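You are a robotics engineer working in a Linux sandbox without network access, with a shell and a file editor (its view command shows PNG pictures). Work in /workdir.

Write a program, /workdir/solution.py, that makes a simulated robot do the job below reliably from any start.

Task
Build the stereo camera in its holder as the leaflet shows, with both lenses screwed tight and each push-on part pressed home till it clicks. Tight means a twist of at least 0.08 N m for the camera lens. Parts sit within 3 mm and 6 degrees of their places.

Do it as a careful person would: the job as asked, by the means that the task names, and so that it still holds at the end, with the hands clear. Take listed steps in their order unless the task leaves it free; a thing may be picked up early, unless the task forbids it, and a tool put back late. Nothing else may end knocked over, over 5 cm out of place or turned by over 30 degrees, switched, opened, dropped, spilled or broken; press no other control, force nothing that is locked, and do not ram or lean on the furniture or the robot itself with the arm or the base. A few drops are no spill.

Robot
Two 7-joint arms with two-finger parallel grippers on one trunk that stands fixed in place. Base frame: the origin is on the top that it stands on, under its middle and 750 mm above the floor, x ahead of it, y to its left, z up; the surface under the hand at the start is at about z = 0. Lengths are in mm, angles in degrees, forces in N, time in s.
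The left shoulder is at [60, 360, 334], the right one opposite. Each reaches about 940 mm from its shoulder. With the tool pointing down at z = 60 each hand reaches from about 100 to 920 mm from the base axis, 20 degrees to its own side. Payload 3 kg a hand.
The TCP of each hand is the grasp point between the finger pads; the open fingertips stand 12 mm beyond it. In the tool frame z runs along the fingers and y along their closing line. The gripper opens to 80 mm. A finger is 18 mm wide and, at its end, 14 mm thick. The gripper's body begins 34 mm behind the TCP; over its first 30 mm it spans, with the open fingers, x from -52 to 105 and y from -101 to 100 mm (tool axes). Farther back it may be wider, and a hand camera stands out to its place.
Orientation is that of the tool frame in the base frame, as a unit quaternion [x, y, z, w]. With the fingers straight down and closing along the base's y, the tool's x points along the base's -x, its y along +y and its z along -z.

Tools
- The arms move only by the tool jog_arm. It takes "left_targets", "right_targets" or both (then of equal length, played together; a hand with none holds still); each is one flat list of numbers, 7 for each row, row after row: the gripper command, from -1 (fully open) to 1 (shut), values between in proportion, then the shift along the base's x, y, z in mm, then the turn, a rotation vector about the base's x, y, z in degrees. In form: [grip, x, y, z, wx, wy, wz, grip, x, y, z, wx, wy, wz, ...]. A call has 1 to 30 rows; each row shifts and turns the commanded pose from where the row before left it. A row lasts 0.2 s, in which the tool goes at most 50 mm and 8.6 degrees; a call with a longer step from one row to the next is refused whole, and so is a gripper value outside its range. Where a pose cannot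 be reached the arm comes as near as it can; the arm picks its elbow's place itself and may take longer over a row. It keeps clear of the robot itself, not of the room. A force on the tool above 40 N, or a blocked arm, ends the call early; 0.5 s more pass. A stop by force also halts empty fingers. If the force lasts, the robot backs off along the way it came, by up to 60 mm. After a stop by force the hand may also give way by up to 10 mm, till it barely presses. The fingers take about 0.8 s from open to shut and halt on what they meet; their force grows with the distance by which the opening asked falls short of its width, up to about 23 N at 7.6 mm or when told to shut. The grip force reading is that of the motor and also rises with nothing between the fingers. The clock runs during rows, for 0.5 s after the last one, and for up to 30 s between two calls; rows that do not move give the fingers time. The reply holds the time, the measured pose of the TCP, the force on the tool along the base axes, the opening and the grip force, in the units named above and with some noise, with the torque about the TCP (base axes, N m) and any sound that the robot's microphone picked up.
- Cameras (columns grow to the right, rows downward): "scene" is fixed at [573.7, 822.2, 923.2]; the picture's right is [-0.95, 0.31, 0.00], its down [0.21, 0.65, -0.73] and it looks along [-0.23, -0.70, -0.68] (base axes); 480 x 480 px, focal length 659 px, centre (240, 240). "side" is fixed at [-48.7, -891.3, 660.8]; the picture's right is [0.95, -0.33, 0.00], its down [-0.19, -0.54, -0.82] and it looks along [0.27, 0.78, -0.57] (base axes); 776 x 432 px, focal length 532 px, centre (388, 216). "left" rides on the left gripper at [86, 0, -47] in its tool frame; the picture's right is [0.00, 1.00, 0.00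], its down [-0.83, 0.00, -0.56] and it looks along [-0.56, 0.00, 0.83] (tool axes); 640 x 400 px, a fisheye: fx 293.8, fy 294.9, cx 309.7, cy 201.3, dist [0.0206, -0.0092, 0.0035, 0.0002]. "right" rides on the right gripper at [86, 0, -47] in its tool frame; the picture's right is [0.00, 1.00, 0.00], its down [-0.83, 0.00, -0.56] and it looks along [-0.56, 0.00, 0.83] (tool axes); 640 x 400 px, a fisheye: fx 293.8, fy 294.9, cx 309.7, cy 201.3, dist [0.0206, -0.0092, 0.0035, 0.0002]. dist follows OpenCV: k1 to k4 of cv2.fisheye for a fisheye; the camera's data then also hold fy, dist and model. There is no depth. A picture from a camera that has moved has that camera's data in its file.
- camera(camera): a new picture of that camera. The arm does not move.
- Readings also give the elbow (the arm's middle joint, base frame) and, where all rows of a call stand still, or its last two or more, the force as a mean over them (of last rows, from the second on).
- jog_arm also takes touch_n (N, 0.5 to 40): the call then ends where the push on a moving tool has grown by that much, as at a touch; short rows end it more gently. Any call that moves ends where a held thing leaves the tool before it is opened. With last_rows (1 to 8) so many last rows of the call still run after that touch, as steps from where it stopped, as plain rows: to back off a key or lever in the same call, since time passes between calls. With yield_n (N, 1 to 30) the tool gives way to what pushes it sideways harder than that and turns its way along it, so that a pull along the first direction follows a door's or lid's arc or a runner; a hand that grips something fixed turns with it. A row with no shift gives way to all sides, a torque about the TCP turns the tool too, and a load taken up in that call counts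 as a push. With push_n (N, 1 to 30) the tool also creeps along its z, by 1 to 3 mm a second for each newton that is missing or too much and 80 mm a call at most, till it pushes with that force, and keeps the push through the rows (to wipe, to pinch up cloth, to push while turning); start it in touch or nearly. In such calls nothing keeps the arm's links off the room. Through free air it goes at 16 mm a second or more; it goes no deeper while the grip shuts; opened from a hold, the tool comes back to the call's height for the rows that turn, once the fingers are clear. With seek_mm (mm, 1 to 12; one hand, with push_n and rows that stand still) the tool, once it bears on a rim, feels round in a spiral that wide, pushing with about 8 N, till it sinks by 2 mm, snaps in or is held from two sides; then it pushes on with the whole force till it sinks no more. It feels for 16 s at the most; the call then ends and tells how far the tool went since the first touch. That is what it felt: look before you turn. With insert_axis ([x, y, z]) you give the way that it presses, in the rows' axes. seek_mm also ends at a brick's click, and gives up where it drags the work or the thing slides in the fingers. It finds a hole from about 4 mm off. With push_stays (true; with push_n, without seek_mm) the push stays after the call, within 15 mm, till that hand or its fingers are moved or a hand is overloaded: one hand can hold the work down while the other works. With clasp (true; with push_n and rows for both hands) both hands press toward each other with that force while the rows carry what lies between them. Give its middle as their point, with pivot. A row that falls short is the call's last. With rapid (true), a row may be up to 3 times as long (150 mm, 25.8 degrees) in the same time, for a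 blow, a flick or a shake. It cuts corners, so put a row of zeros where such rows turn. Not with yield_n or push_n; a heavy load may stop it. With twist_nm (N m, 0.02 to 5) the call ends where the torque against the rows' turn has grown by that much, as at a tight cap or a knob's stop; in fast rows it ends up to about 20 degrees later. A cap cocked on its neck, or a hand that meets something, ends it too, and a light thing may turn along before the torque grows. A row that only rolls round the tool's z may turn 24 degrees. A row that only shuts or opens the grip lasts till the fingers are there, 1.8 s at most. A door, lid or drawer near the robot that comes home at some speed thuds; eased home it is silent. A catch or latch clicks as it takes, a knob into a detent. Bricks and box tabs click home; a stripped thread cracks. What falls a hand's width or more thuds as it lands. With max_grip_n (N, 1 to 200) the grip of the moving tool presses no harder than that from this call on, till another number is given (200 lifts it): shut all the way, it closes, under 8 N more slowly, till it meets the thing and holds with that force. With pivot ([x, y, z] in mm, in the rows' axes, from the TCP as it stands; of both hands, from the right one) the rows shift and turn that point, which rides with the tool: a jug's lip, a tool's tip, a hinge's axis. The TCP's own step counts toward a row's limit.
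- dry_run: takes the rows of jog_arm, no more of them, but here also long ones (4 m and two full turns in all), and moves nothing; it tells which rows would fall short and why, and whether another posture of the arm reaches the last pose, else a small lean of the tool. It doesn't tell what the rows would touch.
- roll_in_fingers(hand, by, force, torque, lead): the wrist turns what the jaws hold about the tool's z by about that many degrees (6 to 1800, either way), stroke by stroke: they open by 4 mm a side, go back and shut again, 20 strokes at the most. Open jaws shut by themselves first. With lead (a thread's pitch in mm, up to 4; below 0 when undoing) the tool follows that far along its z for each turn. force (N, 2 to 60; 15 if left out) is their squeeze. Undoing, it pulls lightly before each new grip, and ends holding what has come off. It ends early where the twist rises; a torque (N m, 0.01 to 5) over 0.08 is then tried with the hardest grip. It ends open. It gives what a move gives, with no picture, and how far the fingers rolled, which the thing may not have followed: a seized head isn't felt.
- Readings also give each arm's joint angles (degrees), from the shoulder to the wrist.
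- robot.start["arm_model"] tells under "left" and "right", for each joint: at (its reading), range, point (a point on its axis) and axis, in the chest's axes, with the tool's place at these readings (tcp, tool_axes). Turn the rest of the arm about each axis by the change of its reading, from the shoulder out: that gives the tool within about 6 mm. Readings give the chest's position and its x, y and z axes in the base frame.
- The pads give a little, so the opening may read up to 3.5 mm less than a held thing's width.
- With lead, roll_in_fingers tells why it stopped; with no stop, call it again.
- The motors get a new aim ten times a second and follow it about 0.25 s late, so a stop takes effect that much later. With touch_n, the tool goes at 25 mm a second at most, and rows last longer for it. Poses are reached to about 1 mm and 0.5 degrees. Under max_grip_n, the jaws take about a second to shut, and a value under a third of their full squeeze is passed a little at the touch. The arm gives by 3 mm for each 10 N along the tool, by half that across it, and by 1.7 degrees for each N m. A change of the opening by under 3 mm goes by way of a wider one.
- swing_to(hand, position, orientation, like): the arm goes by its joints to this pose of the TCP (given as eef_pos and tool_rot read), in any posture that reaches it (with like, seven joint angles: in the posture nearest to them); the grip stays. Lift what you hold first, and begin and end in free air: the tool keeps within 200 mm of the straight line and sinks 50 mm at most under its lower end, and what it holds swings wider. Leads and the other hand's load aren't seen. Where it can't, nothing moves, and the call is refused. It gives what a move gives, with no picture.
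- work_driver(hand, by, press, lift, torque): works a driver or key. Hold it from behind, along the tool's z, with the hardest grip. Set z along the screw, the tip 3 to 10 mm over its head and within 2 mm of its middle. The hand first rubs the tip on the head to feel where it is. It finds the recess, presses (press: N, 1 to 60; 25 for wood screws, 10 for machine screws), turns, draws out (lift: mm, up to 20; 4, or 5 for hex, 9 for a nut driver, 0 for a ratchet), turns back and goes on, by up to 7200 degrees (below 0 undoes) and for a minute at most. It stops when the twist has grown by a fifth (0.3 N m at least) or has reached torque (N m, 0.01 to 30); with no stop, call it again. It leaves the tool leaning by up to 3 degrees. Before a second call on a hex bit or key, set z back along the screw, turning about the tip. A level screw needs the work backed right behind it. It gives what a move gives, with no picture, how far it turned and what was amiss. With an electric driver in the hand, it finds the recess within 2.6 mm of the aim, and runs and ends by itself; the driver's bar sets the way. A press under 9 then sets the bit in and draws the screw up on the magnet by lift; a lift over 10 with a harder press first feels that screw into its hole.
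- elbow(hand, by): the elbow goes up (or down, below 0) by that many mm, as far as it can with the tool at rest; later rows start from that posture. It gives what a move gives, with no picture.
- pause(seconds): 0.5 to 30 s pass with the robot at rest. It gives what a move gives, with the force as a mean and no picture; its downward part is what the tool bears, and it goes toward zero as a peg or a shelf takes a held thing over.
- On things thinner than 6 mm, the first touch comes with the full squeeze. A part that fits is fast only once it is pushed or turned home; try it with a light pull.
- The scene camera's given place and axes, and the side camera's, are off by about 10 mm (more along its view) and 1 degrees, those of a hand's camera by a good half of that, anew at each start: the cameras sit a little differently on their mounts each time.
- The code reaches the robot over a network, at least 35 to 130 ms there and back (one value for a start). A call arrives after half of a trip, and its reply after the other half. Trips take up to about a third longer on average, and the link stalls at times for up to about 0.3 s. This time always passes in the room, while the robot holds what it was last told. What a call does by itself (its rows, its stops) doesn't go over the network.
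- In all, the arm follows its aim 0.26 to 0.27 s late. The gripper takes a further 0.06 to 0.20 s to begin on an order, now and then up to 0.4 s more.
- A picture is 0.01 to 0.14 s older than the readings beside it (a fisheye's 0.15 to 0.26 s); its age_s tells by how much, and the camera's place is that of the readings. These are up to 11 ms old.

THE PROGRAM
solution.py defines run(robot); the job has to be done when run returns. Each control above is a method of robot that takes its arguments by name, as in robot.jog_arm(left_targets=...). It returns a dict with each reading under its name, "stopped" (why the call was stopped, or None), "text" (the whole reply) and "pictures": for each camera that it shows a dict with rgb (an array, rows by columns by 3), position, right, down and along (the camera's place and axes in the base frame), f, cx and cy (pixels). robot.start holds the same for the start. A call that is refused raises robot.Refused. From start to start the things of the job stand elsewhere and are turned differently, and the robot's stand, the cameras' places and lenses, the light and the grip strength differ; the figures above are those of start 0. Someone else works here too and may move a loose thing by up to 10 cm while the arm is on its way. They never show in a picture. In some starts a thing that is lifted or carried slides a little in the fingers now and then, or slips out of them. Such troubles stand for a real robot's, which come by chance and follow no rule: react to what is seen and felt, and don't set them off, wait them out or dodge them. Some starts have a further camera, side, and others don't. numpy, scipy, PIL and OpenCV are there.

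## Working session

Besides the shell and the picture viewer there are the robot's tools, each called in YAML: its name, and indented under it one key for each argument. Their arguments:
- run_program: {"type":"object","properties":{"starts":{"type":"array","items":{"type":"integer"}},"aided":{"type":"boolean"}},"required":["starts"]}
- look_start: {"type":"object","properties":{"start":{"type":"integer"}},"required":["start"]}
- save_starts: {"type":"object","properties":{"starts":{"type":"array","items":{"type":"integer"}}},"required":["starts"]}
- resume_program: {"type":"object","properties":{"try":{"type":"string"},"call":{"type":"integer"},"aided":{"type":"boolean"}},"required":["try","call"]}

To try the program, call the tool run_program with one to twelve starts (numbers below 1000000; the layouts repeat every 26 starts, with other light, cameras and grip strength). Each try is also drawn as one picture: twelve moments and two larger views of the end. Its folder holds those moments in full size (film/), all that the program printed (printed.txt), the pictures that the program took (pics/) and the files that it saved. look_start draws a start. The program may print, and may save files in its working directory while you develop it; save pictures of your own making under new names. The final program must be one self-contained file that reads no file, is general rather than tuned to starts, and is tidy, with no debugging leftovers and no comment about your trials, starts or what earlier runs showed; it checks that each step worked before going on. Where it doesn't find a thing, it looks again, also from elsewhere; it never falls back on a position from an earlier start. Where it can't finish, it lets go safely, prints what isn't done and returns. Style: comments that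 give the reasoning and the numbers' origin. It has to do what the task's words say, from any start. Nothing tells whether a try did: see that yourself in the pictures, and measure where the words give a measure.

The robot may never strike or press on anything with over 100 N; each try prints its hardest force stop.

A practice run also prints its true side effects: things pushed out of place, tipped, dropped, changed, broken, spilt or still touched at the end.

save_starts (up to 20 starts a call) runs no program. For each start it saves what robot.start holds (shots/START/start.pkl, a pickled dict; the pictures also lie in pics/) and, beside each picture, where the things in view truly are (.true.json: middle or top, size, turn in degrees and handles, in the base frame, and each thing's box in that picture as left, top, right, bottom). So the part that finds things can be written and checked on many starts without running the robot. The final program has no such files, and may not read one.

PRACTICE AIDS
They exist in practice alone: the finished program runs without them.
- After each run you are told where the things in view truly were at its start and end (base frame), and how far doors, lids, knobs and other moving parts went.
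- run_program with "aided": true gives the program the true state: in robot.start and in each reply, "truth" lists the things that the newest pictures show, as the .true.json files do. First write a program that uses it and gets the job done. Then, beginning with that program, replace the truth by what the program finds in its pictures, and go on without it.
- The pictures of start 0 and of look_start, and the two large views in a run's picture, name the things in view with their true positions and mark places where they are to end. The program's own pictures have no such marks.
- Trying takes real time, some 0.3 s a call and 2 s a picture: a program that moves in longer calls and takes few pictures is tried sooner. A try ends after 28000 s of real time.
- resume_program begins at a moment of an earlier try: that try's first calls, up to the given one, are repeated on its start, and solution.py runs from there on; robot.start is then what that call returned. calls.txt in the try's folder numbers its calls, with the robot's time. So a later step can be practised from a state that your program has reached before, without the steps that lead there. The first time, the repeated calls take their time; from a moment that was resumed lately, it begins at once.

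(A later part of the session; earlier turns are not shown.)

```bash
cd /workdir && cat src/40_hand.py src/50_bench.py dev/probe_exp.py dev/run_job.py dev/spy.py
```

```text
# ---------------------------------------------------------------------------------------------
# One arm
# ---------------------------------------------------------------------------------------------

class Trouble(Exception):
    """A step didn't work; the text says what was seen or felt."""


def rows_through(start, poses, command, step):
    """Rows that lead from start through the poses, none longer than `step` mm or the turn that goes with it."""
    rows = []
    for goal in poses:
        move = np.r_[goal[:3, 3] - start[:3, 3], turn_between(start, goal)]
        count = max(1, math.ceil(max(np.linalg.norm(move[:3]), 5.5 * np.linalg.norm(move[3:])) / step))
        rows += [[command, *(move / count)]] * count
        start = goal
    return rows


class Hand:
    def __init__(self, robot, name):
        self.robot, self.name, self.reply = robot, name, robot.start
        self.side = 1 if name == "left" else -1
        self.shoulder = np.array([60.0, 360.0 * self.side, 334.0])
        self.rest_bearing = 17.0                # degrees outward from straight ahead
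        self.mount = CAMERA_IN_TOOL.copy()      # shared with its shots, so calibration corrects them too
        self.command = max(-1.0, 1 - self.opening / 40)
        self.hue = None                         # the table's, to this camera
        self.mishaps = []                       # tool poses at which something went wrong
        self.latched = False                    # whether the part in hand has snapped home, and not popped out since
        self.sprung = False                     # whether another part's catch was heard to let go

    @property
    def tool(self):
        m = np.eye(4)
        m[:3, :3] = Rotation.from_quat(self.reply[self.name + "_tool_rot"]).as_matrix()
        m[:3, 3] = self.reply[self.name + "_eef_pos"]
        return m

    @property
    def opening(self):
        return self.reply[self.name + "_grip_width"]

    @property
    def force(self):
        return np.array(self.reply[self.name + "_contact_force"])

    @property
    def joints(self):
        return np.array(self.reply[self.name + "_joint angles"])

    @property
    def rest_joints(self):
        """Elbow on top and fingers down, 600 mm high: over the leaflets and clear of the other arm."""
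        return np.array([-self.rest_bearing, -36.0, 0.0, 113.0, 0.0, 103.0, 0.0])

    def tool_at(self, joints):
        """The tool's pose at these joint angles, by the arm's model."""
        model, chain = self.robot.start["arm_model"][self.name], pose(*self.robot.start["chest position"])
        for point, axis, turn in zip(np.array(model["point"]), np.array(model["axis"]), joints - model["at"]):
            chain = chain @ pose(*point, *turn * axis) @ pose(*-point)
        tool = pose(*model["tcp"])
        tool[:3, :3] = np.transpose(model["tool_axes"])
        return chain @ tool

    def polar(self, tool):
        """A tool pose as distance and bearing from the shoulder, height, yaw from that bearing, and tip.
        The yaw is given within the last joint's range, whose middle is 45 degrees off."""
        x, y = tool[0, 3] - self.shoulder[0], tool[1, 3] - self.shoulder[1]
        bearing = math.degrees(math.atan2(y, x))
        yaw = wrap(yaw_of(tool) - bearing + 45 * self.side) - 45 * self.side
        return np.array([math.hypot(x, y), bearing, tool[2, 3], yaw, tip_of(tool)])

    def from_polar(self, distance, bearing, z, yaw, tip):
        x, y = distance * math.cos(math.radians(bearing)), distance * math.sin(math.radians(bearing))
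        return tool_down(self.shoulder[0] + x, self.shoulder[1] + y, z, bearing + yaw, tip)

    def note(self, reply):
        self.reply = reply
        for sound in re.findall(r"snap|click|pop", " ".join(re.findall(r"heard:.*", reply["text"]))):
            self.sprung |= sound == "pop" and not self.latched
            self.latched = sound != "pop"
        if "left the tool" in (reply["stopped"] or ""):
            raise Trouble(f"the part slipped out of the {self.name} hand")
        if "out of reach" in reply["text"] and not reply["stopped"]:
            raise Trouble(f"the {self.name} arm doesn't reach where it has to go")
        return reply["stopped"]

    def jog(self, rows, **options):
        """Plays the rows; returns why they were stopped, if they were."""
        for first in range(0, len(rows), 30):
            flat = [float(value) for row in rows[first:first + 30] for value in row]
            if self.note(self.robot.jog_arm(**{self.name + "_targets": flat}, **options)):
                break
        return self.reply["stopped"]

    def swing(self, joints):
        """Goes by its joints to that posture; tells whether the robot found a way."""
        goal = self.tool_at(joints)
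        position, orientation = goal[:3, 3].tolist(), Rotation.from_matrix(goal[:3, :3]).as_quat().tolist()
        try:
            return not self.note(self.robot.swing_to(hand=self.name, position=position, orientation=orientation,
                                                     like=joints.tolist()))
        except self.robot.Refused:
            return False

    def still(self, count):
        return [[self.command, 0, 0, 0, 0, 0, 0]] * count

    def follow(self, poses, step=45.0):
        """Goes through free air, and ends at rest: a picture is up to 0.26 s older than its call."""
        if self.jog(rows_through(self.tool, poses, self.command, step) + self.still(1)):
            raise Trouble(f"the {self.name} hand was stopped on its way: {self.reply['stopped']}")

    def feel_toward(self, goal, force, step=4.0):
        """Goes slowly to a pose near by, unless the push grows by `force` first; tells whether it did."""
        return bool(self.jog(rows_through(self.tool, [goal], self.command, step), touch_n=force))

    def home_in(self, goal, within, degrees=0.7):
        """Friction in the joints leaves a move 1 to 2 mm out; a few corrections take that away."""
        for _ in range(6):
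            shift, turn = goal[:3, 3] - self.tool[:3, 3], turn_between(self.tool, goal)
            if math.hypot(*shift[:2]) < within and abs(shift[2]) < 1.0 and np.linalg.norm(turn) < degrees:
                return
            part_way = shifted(self.tool, *(0.8 * shift))
            part_way[:3, :3] = pose(0, 0, 0, *(0.8 * turn))[:3, :3] @ part_way[:3, :3]
            if self.jog(rows_through(self.tool, [part_way], self.command, 10.0)):
                raise Trouble(f"the {self.name} hand met something: {self.reply['stopped']}")
        if apart(goal, self.tool) > 2.5:
            raise Trouble(f"the {self.name} hand doesn't get to its place")

    def seek(self, reach):
        """Presses down lightly and feels round in a spiral for the hole or peg."""
        self.jog(self.still(10), push_n=8, seek_mm=reach, insert_axis=[0, 0, -1])

    def aim_opening(self, opening):
        """The fingers go to this opening with the next move."""
        self.command = float(np.clip(1 - opening / 40, -1, 1))

    def set_opening(self, opening):
        self.aim_opening(opening)
        self.jog(self.still(1))

    def could_follow(self, way, then=()):
        """Asks the robot, which knows its joints and its own outline, whether every pose is in reach."""
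        stride = 1 + len(way) // (31 - len(then))       # a dry run has 30 rows at most
        rows = rows_through(self.tool, [*way[::-stride][::-1], *then], self.command, 4000.0)
        try:
            reply = self.robot.dry_run(**{self.name + "_targets": [float(value) for row in rows for value in row]})
        except self.robot.Refused:
            return False
        return "every row is in reach" in reply["text"]

    def look(self):
        picture = self.robot.camera(camera=self.name)["pictures"][self.name]
        # The camera's stated axes tell the tool's turn with less noise than the readings do.
        u, _, vt = np.linalg.svd(np.array([picture["right"], picture["down"], picture["along"]]).T)
        tool = self.tool
        tool[:3, :3] = u @ vt @ CAMERA_IN_TOOL[:3, :3].T
        shot = Shot(picture, tool, self.mount, self.opening)
        shot.table = table_tint(shot, self.hue)
        if self.hue is None:
            self.hue = shot.table[1:]
        return shot
# ---------------------------------------------------------------------------------------------
# What stands where, and where a hand has room
# ---------------------------------------------------------------------------------------------

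MARGINS = (1.5, 3.0, 5.0, 8.0, 15.0)        # sideways gaps that the relief is tested for
# The robot keeps its hands this far from the axes of its two columns (found with dry runs).
COLUMN_RADIUS = 103.0
COLUMNS = np.array([(60.0, 360.0), (60.0, -360.0)])
POLE = Shape().box(160, 100, 0, 400, x=-25, edges="")       # the camera pole and its clamp, between the arms
RACK_HEIGHT = 16


def skin(low, high, spacing):
    """Points on the faces of a box."""
    axes = [np.linspace(a, b, 2 + int((b - a) / spacing)) for a, b in zip(low, high)]
    points = np.stack(np.meshgrid(*axes), -1).reshape(-1, 3)
    return points[((points == low) | (points == high)).any(1)]


# In the tool frame, as measured in side pictures: housing, camera, the block opposite it, and the wrist.
HAND_SKIN = np.vstack([skin((-22, -102, -105), (22, 102, -33.5), 8), skin((70, -16, -90), (96, 16, -50), 8),
                       skin((90, -16, -90), (110, 16, -66), 8), skin((-54, -16, -82), (-22, 16, -45), 8),
                       skin((-42, -42, -290), (42, 42, -105), 14)])
# One finger, from its pad outward: 14 mm thick at the end, slanting away to 30 mm at the housing.
FINGER_SKIN = np.vstack([skin((-9, 0, -7), (9, 14, 12), 4), skin((-10, 8, -16), (10, 21, -9), 4),
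                         skin((-10, 14, -31), (10, 30, -18), 5)])


@functools.cache
def hand_points(opening):
    finger = FINGER_SKIN + (0, opening / 2, 0)
    return np.vstack([finger, finger * (1, -1, 1), HAND_SKIN])


@dataclass(eq=False)
class Thing:
    kind: Kind
    place: np.ndarray           # where it is, or was last before it was lifted
    seated: bool = False
    astray: bool = False        # it has fallen, and may lie any way up
    legs: int = 0               # the tries to stand it up
    turned: float = 0.0         # how far a lens has been screwed in
    fast: bool = False          # it has clicked home or been screwed tight
    held: np.ndarray = None     # its pose in the tool frame, while it is in a hand
    looked: np.ndarray = None   # that pose as the hand's camera makes it out, which is 1 to 2 mm off along its sight
    width: float = 0.0          # the fingers' opening round it

    @property
    def as_supplied(self):
        return not self.seated and not self.astray and abs(self.place[2, 3] - self.kind.stands_at) < 2


class Relief:
    """The height of everything on the table. Hands come from above, so that is all they need to miss."""

    def __init__(self, walls, solids):
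        heights = walls.copy()
        for shape, place in solids:
            for corners in shape.hulls():
                corners = carry(place, corners)
                patch = np.zeros_like(heights)
                outline = np.rint(16 * (corners[:, 1::-1] - (PLAN_Y[0, 0], PLAN_X[0, 0])) / CELL).astype(np.int32)
                cv2.fillConvexPoly(patch, cv2.convexHull(outline), corners[:, 2].max(), shift=4)
                heights = np.maximum(heights, patch)
        self.grown = []
        for margin in MARGINS:
            steps = np.arange(-8, 9) * CELL
            self.grown.append(cv2.dilate(heights, (np.hypot(*np.meshgrid(steps, steps)) <= margin).astype(np.uint8)))

    def room(self, points):
        """The widest margin by which the points miss everything; 0 if they don't."""
        (rows, columns), z = cells(points), points[:, 2] - 1.5
        for margin, heights in zip(MARGINS[::-1], self.grown[::-1]):
            low = z < heights[rows, columns]
            if not low.any():
                return margin
            rows, columns, z = rows[low], columns[low], z[low]
        return 0.0

    def rise(self, points, margin):
        """How far the points must be raised to pass everything by that margin, or by the widest."""
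        return (self.grown[np.searchsorted(MARGINS, margin, "right") - 1][cells(points)] - points[:, 2]).max()


def leaflet_walls(shots, cover):
    """Heights for the two leaflet stands behind the parts, which show as broad pale areas. Either is
    270 high. The left one leans away at 26 degrees; the right one has its back to the robot, and its top
    hangs over its foot plate, 60 mm behind the front edge. A wall 45 behind leaves something to spare."""
    off = abs(carry(inverse(cover), np.dstack([PLAN_X, PLAN_Y, 0 * PLAN_X])))
    pale = (plan_view(shots, 0.0)[..., 2] > 0.11) & (PLAN_X > 370) & ((off[..., 0] > 150) | (off[..., 1] > 42))
    pale = cv2.morphologyEx(pale.astype(np.uint8), cv2.MORPH_CLOSE, np.ones((3, 3)))
    # Only what is broader than any part stays, with the corners that this sieve would round off.
    pale &= cv2.dilate(cv2.morphologyEx(pale, cv2.MORPH_OPEN, np.ones((23, 31))), np.ones((19, 19)))
    # Dark print leaves gaps in the front edge; those under 120 mm are bridged.
    front = minimum_filter1d(grey_opening(np.where(pale, PLAN_X, 620.0).min(0), 60), 7)
    heights = np.clip((PLAN_X - front + 1) / 0.49, 0, None)
    # The foot plate is 428 wide and 3 thick, with a rib 88 from either end that rises like the leaflet.
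    straight = abs(front - np.median(front[np.argmax(front < 540):][:200])) < 8
    along = PLAN_Y[0] - PLAN_Y[0, np.argmax(straight)] - 6
    if straight[(along > 0) & (along < 428)].mean() > 0.85:
        flat = straight & (along < 428) & (abs(abs(along - 214) - 126) > 10)
        heights[:, flat] = np.minimum(heights[:, flat], 3)
    return np.where(PLAN_X > front + 45, 270, heights).astype(np.float32)


def rack_under(things):
    """The rack (280 x 40), placed by the lenses and markers that stand in it."""
    spots = np.array([t.place[:2, 3] for t in things if t.kind.stands_at])
    along = np.linalg.svd(spots - spots.mean(0))[2][0]
    spread = (spots - spots.mean(0)) @ along
    x, y = spots.mean(0) + along * (spread.max() + spread.min()) / 2
    return Shape().box(290, 42, 0, RACK_HEIGHT, edges=""), pose(x, y, rz=math.degrees(math.atan2(along[1], along[0])))
def tamper(B,spy):
    import os
    global probe
    n=int(os.getcwd().split('start')[-1]); rng=np.random.default_rng(n); b=B.bench
    skip=(PROCESSOR,PROJECTOR,SINK,SENSOR,MOUNT,LENS,LAMP,HOOD); empty=Bench.empty_seats
    Bench.empty_seats=lambda self,step: [] if step.kind in skip else empty(self,step)
    def truth(hand,goal,tag):
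        shot=hand.look(); th=next(t for t in b.things if t.held is not None); P=shot.tool@th.held@pose(z=MARKER.size[2]/2)
        c=[t for t in spy.seen if t['name']==MARKER.name]; t=min(c,key=lambda t:np.linalg.norm(t['centre']-P[:3,3]))
        f,share=fit_in_hand(shot,MARKER,th.looked)
        say('PX',tag,'inhand',shot.tool[:3,:3].T@(t['centre']-P[:3,3]),'tilt',t['tilt'],'tool-goal',(hand.tool-goal)[:3,3],'fit',((f-th.looked)@[0,0,18.5,1])[:3],turn_between(th.looked,f),'%.2f'%share,'w',hand.opening)
    def probe(hand, goal, entry):
        off=[(x*1.5,y*1.5) for x,y in PROBES[7::2]]
        for x, y in off+PROBES:
            hand.follow([shifted(hand.tool, z=goal[2, 3] + entry + 3 - hand.tool[2, 3])], 10)
            hand.home_in(shifted(goal, x, y, entry + 3), 0.5)
            truth(hand,goal,'at %.1f %.1f'%(x,y))
            hand.feel_toward(shifted(hand.tool, z=-8), 5, 2.0)
            say('PX down',(hand.tool-goal)[:3,3],hand.force)
            if hand.tool[2, 3] - goal[2, 3] < entry - 3:
                say('PROBE in at', x, y)
                return
        raise Trouble("a tracking marker doesn't find its hole")
def fmt(s): return '%s y%d t%d s%d h%d o%d c%.1f'%(s.hand.name[0],s.hand.polar(s.tool)[3],*s.grasp.hold[:3],s.opening-s.grasp.width,s.cost)
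def run(robot):
    global say
    spy=Spy(robot); say=lambda *a: spy.say('   #',*a); B=Builder(spy); b=B.bench; shots=[]
    look=Hand.look
    def look2(self):
        got=[]
        class R: 
            def camera(_,**kw):
                r=spy.camera(**kw); got.append(r); return r
        self.robot=R(); sh=look(self); self.robot=spy
        p=dict(got[0]['pictures'][self.name]); p['rgb']=cv2.imencode('.jpg',p['rgb'],[1,96,cv2.IMWRITE_JPEG_SAMPLING_FACTOR,cv2.IMWRITE_JPEG_SAMPLING_FACTOR_444])[1]; shots.append((self.name,p,sh.tool,self.opening,sh.table,spy.n,[(t.kind.name,t.place,t.seated,t.held) for t in b.things],got[0].get('truth'))); return sh
    Hand.look=look2
    check=Builder.check_load
    def check2(self,hand,thing,shot):
        P=shot.tool@thing.held@pose(z=thing.kind.size[2]/2)
        c=[t for t in getattr(spy,'seen',[]) if t['name']==thing.kind.name]
        if c:
            t=min(c,key=lambda t:np.linalg.norm(t['centre']-P[:3,3])); say('truth in hand',shot.tool[:3,:3].T@(t['centre']-P[:3,3]),'tilt',t['tilt'],'yaw %.0f'%wrap(t['yaw']-yaw_of(P),180))
        check(self,hand,thing,shot)
    Builder.check_load=check2
    survey=Bench.survey; D={}
    def survey2(self):
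        far=survey(self)
        if D: return far
        say('SURVEY',self.holder.place[:2,3],'%.2f'%yaw_of(self.holder.place),[(inverse(CAMERA_IN_TOOL)@h.mount)[:3,3] for h in self.hands],'cpu %.0f'%time.process_time())
        D.update(mounts=[h.mount for h in b.hands],holder=b.holder.place,things=[(t.kind.name,t.place) for t in b.things],walls=b.walls); return far
    Bench.survey=survey2
    guesses=Search.guesses; near=[]
    def guesses2(self,S,kind,spot):
        near.append((kind.name,spot,list(range(len(shots)-len(S),len(shots))),[(t.kind.name,t.place) for t in b.things])); return guesses(self,S,kind,spot)
    Search.guesses=guesses2
    enter=Search.enter
    def enter2(self,thing,place):
        enter(self,thing,place); c=(thing.place@pose(z=thing.kind.size[2]/2))[:3,3]
        T=[t for s in shots[-3:] for t in s[7] or [] if t['name']==thing.kind.name]
        if T:
            t=min(T,key=lambda t:np.linalg.norm(t['centre']-c)); say('STRAY truth',t['centre'],'tilt',t['tilt'],'err',c-t['centre'],'%.0f'%(tilt_of(thing.place)-t['tilt']))
    Search.enter=enter2
    if 'tamper' in globals(): tamper(B,spy)
    give_up=Builder.give_up
    def give_up2(self): D['failed']=True; give_up(self)
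    Builder.give_up=give_up2
    try: B.build(); say('FAILED' if 'failed' in D else 'DONE')
    except Exception:
        say('FAILED',traceback.format_exc())
        for h in b.hands: h.look()
    say('REAL %.0f cpu %.0f'%(time.time()-spy.t0,time.process_time()))
    pickle.dump(dict(D,shots=shots,near=near,truth=list(spy.truth.values())),open('scene.pkl','wb'))
import pickle, re, time, traceback
np.set_printoptions(suppress=True, precision=2, linewidth=200)
def short(t):
    return ' | '.join(l[:(75 if l.startswith("stopped in") else 260)] for l in t.split('\n') if l.strip() and not re.match(r'(left|right)_(eef|tool|contact|moment|grip|joint|elbow|mean)|chest|time|stops so far|(left|right) joints allow',l))
class Spy:
    """Logs every call of the program."""
    def __init__(s,robot):
        s.robot=robot; s.start=robot.start; s.Refused=robot.Refused; s.n=0; s.pics=[]; s.truth={}; s.log=open('spy.txt','w'); s.last=dict(robot.start); s.t0=time.time()
    def say(s,*a): print(*a,file=s.log,flush=True)
    def __getattr__(s,name):
        f=getattr(s.robot,name)
        def call(**kw):
            s.n+=1
            try: r=f(**kw)
            except s.Refused as e:
                s.say(s.n,name,'REFUSED',e); raise
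            h=kw.get('hand') or kw.get('camera') or ('left' if 'left_targets' in kw else 'right')
            rows=np.array(kw.get(h+'_targets',[0]*7)).reshape(-1,7); opt={k:v for k,v in kw.items() if 'targets' not in k}
            for t in r.get('truth') or []: s.truth[(t['name'],tuple(t['centre']))]=t
            if r.get('truth'): s.seen=r['truth']
            if name=='camera':
                s.say(s.n,'camera',h)
            elif name=='dry_run': s.say(s.n,'dry',h,len(rows),short(r['text'])[:200])
            else:
                s.last=r; m=np.eye(4); m[:3,:3]=Rotation.from_quat(r[h+'_tool_rot']).as_matrix()
                s.say(s.n,name[:3],h[0],len(rows),'g%.2f'%rows[-1,0],opt or '','t%.0f'%r['time'],np.array(r[h+'_eef_pos']),'yaw%.0f tip%.0f'%(yaw_of(m),math.degrees(math.atan2(m[2,0],-m[2,2]))),'F',np.array(r[h+'_contact_force']),'w',r[h+'_grip_width'],'q',np.round(r[h+'_joint angles']).astype(int),short(r['text']))
            return r
        return call
```

```bash
cd /workdir && cat src/70_survey.py src/35_finding.py
```

```text
# ---------------------------------------------------------------------------------------------
# Looking the bench over
# ---------------------------------------------------------------------------------------------

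# The order of search: plain things first, so that they can rule out look-alikes at their places.
SEARCH_ORDER = (PROCESSOR, SENSOR, PROJECTOR, HOOD, SINK, MOUNT, LENS, LAMP, MARKER)
SURE = 0.3                  # real parts reach a quality of 0.4 to 0.9, stray spots 0.25
# TCP places for the left hand, mirrored for the right; a zigzag, so one view shows what the fingers hide in another.
VIEWS = ((330, 470), (440, 280), (330, 90))
MORE_VIEWS = ((440, 520), (340, 280), (430, 30), (220, 60))
BIG_THINGS = (PLAN_X > 100) & (PLAN_X < 520)        # between the robot and the leaflets
VIEW_HEIGHT = 310.0         # over the leaflets
# Yaw and tip of the close views that calibrate a camera; the second set is added if the first isn't enough.
CALIBRATION_ANGLES = (((-65, 0), (0, 30), (65, 0), (0, -10)), ((-40, 25), (40, 25), (85, 15), (-85, 15)))


def any_at(things, kind, place):
    return any(t.kind is kind and np.linalg.norm((t.place - place)[:3, 3]) < 8 for t in things)


class Bench:
    """What is known of the table, and the moves that both hands need."""

    def __init__(self, robot):
        self.hands = [Hand(robot, "left"), Hand(robot, "right")]
        self.holder, self.rack, self.things = None, None, []
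        self.lost = []          # things whose place is only the last one known
        self.phantoms = []      # things seen from high up that a close look didn't bear out
        self.first_sight = None     # the first shots from high up, and the things as they stood then
        # Until the leaflets have been seen, anything may be as high as they are.
        self.walls = np.full(PLAN_X.shape, 270, np.float32)

    def seats(self, step):
        return [self.holder.place @ pose(x, y, step.z) for x, y in step.seats]

    def empty_seats(self, step):
        upright = [t for t in self.things if not t.astray]
        return [seat for seat in self.seats(step) if not any_at(upright, step.kind, seat)]

    def loose(self, *kinds):
        return [t for t in self.things if not t.seated and (t.kind in kinds or not kinds)]

    def lose(self, thing):
        self.things.remove(thing)
        self.lost.append(thing)
        thing.seated, thing.astray, thing.held = False, True, None

    def relief(self, *without, finished=False):
        """The relief without these things; `finished` adds the camera as it will be."""
        solids = [(t.kind.shape, t.place) for t in [self.holder] + self.things if t and t not in without]
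        solids += [(step.kind.shape, seat) for step in STEPS[:-1] if finished for seat in self.seats(step)]
        return Relief(self.walls, solids + [(POLE, pose())] + ([self.rack] if self.rack else []))

    def screens(self, thing):
        """The other things that may hide some of this one."""
        return [(t.kind.shape, t.place) for t in self.things + [self.holder]
                if t is not thing and t.held is None and apart(t.place, thing.place) < 120 + t.kind.size[0] / 2]

    def way(self, hand, goal, load=None, finder=route):
        return finder(hand, hand.tool, goal, self.relief(load), moving_points(hand, load))

    def travel(self, hand, goal, load=None, then=()):
        """Takes a hand to a pose, after sending the other one out of the way. Where its present posture
        would leave that pose or those in `then` out of reach, it starts afresh from its rest."""
        self.make_way_for(hand)
        for way in self.way(hand, goal, load, low_routes) if load else [self.way(hand, goal)]:
            if not (then or load) or hand.could_follow(way, then):
                return hand.follow(way)
            say('way refused, peak %.0f' % max(t[2, 3] for t in way))  #DBG
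        self.park(hand, load)
        hand.follow(self.way(hand, goal, load))

    def park(self, hand, load=None):
        """Takes a hand to its rest, with the elbow on top: work near a column winds the arm up, and it
        doesn't unwind by itself."""
        rest = hand.tool_at(hand.rest_joints)
        if np.linalg.norm((hand.tool - rest)[:3, 3]) > 20:
            hand.follow(self.way(hand, rest, load))
        if abs(hand.joints - hand.rest_joints).max() > 20 and not hand.swing(hand.rest_joints):
            self.unwind(hand, load)

    def unwind(self, hand, load=None):
        """Takes an arm to its rest by its joints, which works even with some of them at their ends."""
        for attempt in range(6):
            ways = joint_routes(hand, hand.rest_joints, self.relief(load), moving_points(hand, load))[attempt:]
            if ways and all(hand.swing(joints) for joints in ways[0]):
                return
        raise Trouble(f"the {hand.name} arm doesn't get back to its rest")

    def retreat(self, hand, load=None):
        """Parks a hand whose arm has been stopped or has fallen short, by one way or another."""
        for outward, up in ((0, 40), (60, 100), (-40, 100)):
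            with contextlib.suppress(Trouble):      # as far as it gets may be far enough
                if hand.tool[2, 3] < VIEW_HEIGHT + 100:
                    along_arm = pose(rz=hand.polar(hand.tool)[1])[:2, 0]
                    hand.follow([shifted(hand.tool, z=up), shifted(hand.tool, *outward * along_arm, up)], 25)
            for way_home in (self.park, self.unwind):
                with contextlib.suppress(Trouble):
                    return way_home(hand, load)
        raise Trouble(f"the {hand.name} arm doesn't get back to its rest")

    def park_both(self):
        for hand in self.hands:
            self.park(hand)

    def make_way_for(self, hand):
        self.park(self.hands[hand is self.hands[0]])

    def overview(self, views):
        shots = []
        for hand in self.hands:
            for x, y in views:
                hand.aim_opening(4)     # nearly shut fingers hide least
                self.travel(hand, tool_down(x, y * hand.side, VIEW_HEIGHT, 0, 34))     # the camera looks straight down
                shots.append(hand.look())
        return shots

    def vacant(self):
        """The cells where the middle of a loose part could be: on the bare table or in the rack."""
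        taken = ~np.isin(self.relief().grown[1], (0, RACK_HEIGHT))
        for x, y in COLUMNS:
            taken |= np.hypot(PLAN_X - x, PLAN_Y - y) < 80
        return ~taken & (PLAN_X > 10)

    def find_big_things(self, shots):
        """Finds the holder, the cover and the leaflets. Each is fitted in one shot, so this works even
        before the cameras are calibrated."""
        holders, covers = (finds(shots, kind, BIG_THINGS, 2, 1) for kind in (HOLDER, COVER))
        if holders and covers and min(holders[0][0], covers[0][0]) > SURE:
            self.holder, self.things = Thing(HOLDER, holders[0][1]), [Thing(COVER, covers[0][1])]
            self.walls = leaflet_walls(shots, covers[0][1])
        return self.holder

    def take_stock(self, shots, earlier):
        """Finds the small parts that stand as supplied, by preference those that stood there earlier."""
        # Glare can wash a colour out in the steepest view, so what is missing is then sought in each view alone.
        for coloured in [shots] + [[shot] for shot in shots]:
            for kind in SEARCH_ORDER:
                count = self.missing().count(kind)
                found = finds(shots, kind, self.vacant(), count + 6, coloured=coloured) if count else []
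                for quality, place in sorted(found, key=lambda find: not any_at(earlier, kind, find[1])):
                    crowded = any(apart(place, t.place) < 0.45 * (kind.size[1] + t.kind.size[1]) for t in self.things)
                    doubted = any_at(self.phantoms, kind, place)
                    if count and quality > SURE + 0.1 * (coloured is not shots) and not crowded and not doubted:
                        self.things.append(Thing(kind, place))
                        count -= 1

    def missing(self):
        counted = [t.kind for t in self.things + self.lost]
        return [step.kind for step in STEPS for _ in range(len(step.seats) - counted.count(step.kind))]

    def find_loose_parts(self, shots):
        """Finds all loose things afresh. What isn't seen standing as supplied counts as lost."""
        for thing in [t for t in self.things if t.astray]:
            self.lose(thing)
        earlier = self.things
        for more in ((), MORE_VIEWS):
            shots += self.overview(more)
            self.things = [t for t in earlier if not t.as_supplied]
            if COVER in self.missing():
                found = finds(shots, COVER, BIG_THINGS, 2)
                self.things += [Thing(COVER, place) for quality, place in found[:1] if quality > SURE]
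            self.take_stock(shots, earlier)
            if not self.missing():
                break
        for kind in self.missing():
            gone = [t.place for t in earlier if t.kind is kind and not any_at(self.things + self.lost, kind, t.place)]
            self.lost.append(Thing(kind, (gone + [self.holder.place])[0], astray=True))

    def look_from(self, hand, tool):
        """A shot from that pose of the tool, in a list that is empty if the arm doesn't get there."""
        self.make_way_for(hand)
        hand.aim_opening(4)
        if hand.could_follow(self.way(hand, tool)):
            try:
                self.travel(hand, tool)
                return [hand.look()]
            except Trouble:
                self.retreat(hand)
        return []

    def calibrate(self, hand, far_shots):
        """Looks at the holder with the hand turned and tipped several ways, and so finds the camera's seat.
        Returns the holder's place."""
        relief, points = self.relief(), hand_points(4)
        shots = [min(far_shots, key=lambda shot: apart(shot.camera, self.holder.place))]
        for angles in CALIBRATION_ANGLES:
            for yaw, tip in angles:
                views = []
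                for along in range(-140, 141, 20):
                    distance, bearing = hand.polar(self.holder.place @ pose(x=along))[:2]
                    tool = hand.from_polar(distance, bearing, 130, yaw, tip)
                    skin_there = carry(tool, points)
                    if relief.room(skin_there) == MARGINS[-1]:
                        views.append((strain(hand, tool) + crowding(skin_there) + abs(along) / 100, along, tool))
                tries = (self.look_from(hand, tool) for cost, _, tool in sorted(views)[:6] if cost < math.inf)
                shots += next(filter(None, tries), [])
            holder = calibrate_on_holder(shots, self.holder.place)
            if holder is not None:
                return holder
        raise Trouble(f"the {hand.name} camera's pictures of the holder don't agree")

    def get_bearings(self, shots):
        """Finds the holder exactly, and calibrates both cameras on it."""
        if not self.find_big_things(shots) and not self.find_big_things(shots + self.overview(MORE_VIEWS)):
            raise Trouble("the holder and the cover aren't both to be seen")
        # A shoulder bulges out across its arm's direction. Where the other hand has to work beside it,
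        # the arm rests pointing sideways, so that the bulge is out of the way.
        for hand in self.hands:
            if hand.polar(self.holder.place)[0] < 300:
                hand.rest_bearing = 90.0
        holders = [self.calibrate(hand, [s for s in shots if s.mount is hand.mount]) for hand in self.hands[::-1]]
        if apart(*holders) > 3:
            raise Trouble("the two hands see the holder at different places")
        self.holder.place = pose(*np.mean(holders, axis=0)[:2, 3], rz=np.mean([yaw_of(place) for place in holders]))

    def survey(self):
        """Brings what is known up to date; returns the shots from high up."""
        for hand in self.hands:     # straight up first: a hand may start beside a leaflet
            hand.follow([shifted(hand.tool, z=max(0.0, 380 - hand.tool[2, 3]))])
        shots = self.overview(VIEWS)
        if not self.rack:
            self.get_bearings(shots)
        self.find_loose_parts(shots)
        if not self.rack:
            if any(t.kind is COVER or t.kind.stands_at for t in self.lost):
                self.lost = []
                raise Trouble("the cover, the lenses and the markers aren't all to be seen")
            self.walls, self.rack = leaflet_walls(shots, self.loose(COVER)[0].place), rack_under(self.things)
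            if not self.lost:
                self.first_sight = shots, [copy.copy(thing) for thing in self.things + [self.holder]]
        return shots
# ---------------------------------------------------------------------------------------------
# Finding things: by colour in a plan of the table, then exactly by their edges
# ---------------------------------------------------------------------------------------------

CELL = 2.0                  # mm; plans cover what the arms can reach on this side of the leaflets
PLAN_X, PLAN_Y = np.mgrid[-60:700:CELL, -760:760:CELL].astype(np.float32)


def cells(points):
    """The plan's row and column under each point."""
    return tuple(((points[..., k] - plan[0, 0]) / CELL + 0.5).astype(int).clip(0, plan.shape[k] - 1)
                 for k, plan in enumerate((PLAN_X, PLAN_Y)))


def around(place, radius):
    return np.hypot(PLAN_X - place[0, 3], PLAN_Y - place[1, 3]) < radius


def table_tint(shot, hue=None):
    """The table's tint in a picture. From high up it is what most of the bench shows; in a close
    picture it is told from the parts by its hue, which the same camera has seen from high up."""
    if hue is None:
        bench = np.mgrid[120:400:6, -450:450:6, 0:1].reshape(3, -1).T
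        tints, weight = shot.tints_at(bench[None])
        return np.median(tints[weight > 0], axis=0)
    tints = shot.tints[::4, ::4].reshape(-1, 3)
    off = np.linalg.norm(tints[:, 1:] - hue, axis=1)
    return np.median(tints[off <= max(0.08, np.percentile(off, 5))], axis=0)


def plan_view(shots, z, window=np.s_[:, :]):
    """The tints, less the table's, as they lie in the plane at that height; steep views count most."""
    points = np.dstack([PLAN_X[window], PLAN_Y[window], 0 * PLAN_X[window] + z])
    total, weights = np.float32(0), np.float32(1e-9)
    for shot in shots:
        tints, weight = shot.tints_at(points)
        total, weights = total + weight[..., None] * (tints - shot.table), weights + weight[..., None]
    return total / weights


def likeness(tints, colour):
    """From 0 for the table to 1 for that colour. Shade changes brightness most, so it counts least."""
    scale = np.float32([0.3, 1.0, 1.0])
    tints, colour = tints * scale, np.float32(colour) * scale
    along = tints @ colour / (colour @ colour)
    aside = np.linalg.norm(tints - np.clip(along, 0, 1.5)[..., None] * colour, axis=-1)
    return np.clip(along, 0, 1) * np.exp(-(aside / (0.1 + 0.25 * np.linalg.norm(colour))) ** 2)


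def mean_between(image, outer, inner, yaw):
    """At each cell, the image's mean between two circles (diameters) or rectangles (pairs) about it."""
    reach = math.ceil(np.linalg.norm(outer) / 2 / CELL)
    grid = np.mgrid[-reach:reach + 1, -reach:reach + 1].transpose(1, 2, 0) * CELL @ pose(rz=yaw)[:2, :2]

    def within(size):
        half = np.divide(size, 2)
        inside = half - np.linalg.norm(grid, axis=2) if np.isscalar(size) else (half - abs(grid)).min(2)
        return np.clip(inside / CELL + 0.5, 0, 1) * np.any(size)

    area = within(outer) - within(inner)
    return cv2.filter2D(image, -1, (area / area.sum()).astype(np.float32), borderType=cv2.BORDER_CONSTANT)


def colour_spots(shots, kind, z, allowed, most, yaws=None):
    """The places, best first, where the kind's patches show and their main colour ends around them."""
    left, top, width, height = cv2.boundingRect(allowed.astype(np.uint8))
    pad = int(kind.size[0] / 2 / CELL) + 8
    window = np.s_[max(0, top - pad):top + height + pad, max(0, left - pad):left + width + pad]
    tints, x, y = plan_view(shots, z + kind.face, window), PLAN_X[window], PLAN_Y[window]
    maps = [likeness(tints, colour) for colour, _, _ in kind.patches]
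    edge = kind.patches[0][1]
    best, heading = np.zeros(x.shape), np.zeros(x.shape)
    for yaw in yaws or ([0] if kind.round else range(-180, 0, 5 if kind.size[0] > 100 else 15)):
        means = [mean_between(m, outer, inner, yaw) for m, (_, outer, inner) in zip(maps, kind.patches)]
        means[0] -= mean_between(maps[0], np.add(edge, 18), np.add(edge, 8), yaw)
        score = np.prod(np.clip(means, 0, 1), axis=0) ** (1 / len(means)) * allowed[window]
        heading[score > best] = yaw
        best = np.maximum(best, score)
    spots = []
    while len(spots) < most and best.max() > 0.2:
        at = np.unravel_index(best.argmax(), best.shape)
        spots.append((best[at], pose(x[at], y[at], z, rz=heading[at])))
        best[np.hypot(x - x[at], y - y[at]) < 0.6 * kind.size[0] + 6] = 0
    return spots


def settle(shots, kind, guess, reach, screens=()):
    """Slides a thing that rests at about `guess`, by up to `reach` mm, till its edges fit.
    Returns its pose and the share of its edges that were found."""
    sightings = [Sighting(shot, kind.shape, screens) for shot in shots]

    def moved(start, x, y, yaw):
        return shifted(start, x, y) @ pose(0, 0, 0, *(yaw * start[2, :3]))

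    turn = 0 if kind.round else 1.5 if kind.size[0] > 100 else 6
    shifts = np.linspace(-reach, reach, 13)
    places = np.array([shifted(turned, x, y) for turned in (moved(guess, 0, 0, yaw) for yaw in {-turn, 0, turn})
                       for x in shifts for y in shifts])
    scores = sum(s.search(inverse(s.shot.camera) @ guess, inverse(guess) @ places, reach / 6) for s in sightings)
    start = places[scores.argmax()]
    found, share = fit(sightings, lambda u: [inverse(shot.camera) @ moved(start, *u) for shot in shots], [3, 3, 3])
    return moved(start, *found), share


def slide_lengthwise(shots, kind, place, reach):
    """The long edges of a long thing fit anywhere along it, so those across it have to tell where it is.
    Returns the best place within `reach`, and how well these edges fit there."""
    sightings = [Sighting(shot, kind.shape.crosswise()) for shot in shots]

    def agreement(x):
        strength = np.concatenate([s.match(inverse(s.shot.camera) @ place @ pose(x), 1.5)[3] for s in sightings])
        return strength.sum() / (len(strength) + 20)

    best = max(np.arange(-reach, reach + 1.0), key=agreement)
    return place @ pose(best), agreement(best)


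def finds(shots, kind, allowed, most, views=3, coloured=None, raised=0.0):
    """What looks like this kind, standing as supplied: (quality, pose), best first.
    Colours are taken from the shots in `coloured`, if it is given."""
    found = []
    for colour, guess in colour_spots(coloured or shots, kind, kind.stands_at + raised, allowed, most):
        best = sorted(shots, key=lambda s: -s.tints_at(carry(guess, kind.shape.points)[None])[1].mean())[:views]
        # A nearly square part may show its colours a quarter turn off; its holes decide.
        turns = (0, 90) if 0 < abs(kind.size[0] - kind.size[1]) < 5 else (0,)
        place, share = max((settle(best, kind, guess @ pose(rz=turn), 8) for turn in turns), key=lambda f: f[1])
        if kind.size[0] > 100:
            place, share = settle(best, kind, slide_lengthwise(best, kind, place, 90)[0], 3)
        found.append((math.sqrt(colour) * share, place))
    return sorted(found, key=lambda f: -f[0])


def calibrate_on_holder(shots, holder):
    """Corrects, in place, the seat of the camera that took these shots: with the right one, the holder
    stands on the table and at one place in all of them. Returns that place, or None if there is none."""
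    mount, sightings = shots[0].mount, []
    mount[:] = CAMERA_IN_TOOL
    # Unknown are the holder's place and the camera's shift. To begin with, z is 0 and the shift some 10 mm.
    equations, sides = [np.diag([0, 0, 2.0, 0.1, 0.1, 0.1])], [np.zeros(6)]
    shift = np.zeros(3)
    for shot in shots:
        sighting, to_camera, eye = Sighting(shot, HOLDER.shape), inverse(shot.camera), shot.camera[:3, 3]
        for _, spot in colour_spots([shot], HOLDER, 0.0, around(holder, 45), 1, [yaw_of(holder)]):
            sight = (spot[:3, 3] - eye) / (spot[2, 3] - eye[2])
            guess, _ = max((settle([shot], HOLDER, pose(*(spot[:3, 3] + z * sight), rz=yaw_of(holder)), 8)
                            for z in range(-21, 22, 7)), key=lambda found: found[1])
            for reach in (60, 8):
                found, share = fit([sighting], lambda u: [to_camera @ guess @ pose(*u)], [5, 5, 8, 1, 1, 2], WIDE_FIT)
                guess, agreement = slide_lengthwise([shot], HOLDER, guess @ pose(*found), reach)
            if share > 0.6 and agreement > 0.4:
                sightings.append(sighting)
                equations.append(np.c_[np.eye(3), -shot.camera[:3, :3]])
                sides.append(guess[:3, 3] - shot.camera[:3, :3] @ shift)
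                place = np.linalg.lstsq(np.vstack(equations), np.concatenate(sides), rcond=None)[0]
                holder, shift = pose(*place[:3], rz=yaw_of(guess)), place[3:]
                mount[:] = CAMERA_IN_TOOL @ pose(*shift)
    if len(sightings) < 4:
        return None

    def seen_at(u):
        return [inverse(s.shot.tool @ mount @ pose(*u[:6])) @ holder @ pose(*u[6:9], rz=u[9]) for s in sightings]

    # That is good to a millimetre or two. Now all edges of all shots together, with the camera's turn as well.
    found, share = fit(sightings, seen_at, [3, 3, 3, 1, 1, 1, 3, 3, 3, 1], WIDE_FIT)
    if share < 0.6 or abs(holder[2, 3] + found[8]) > 2.5:
        return None
    mount[:] = mount @ pose(*found[:6])
    return holder @ pose(*found[6:9], rz=found[9])
```

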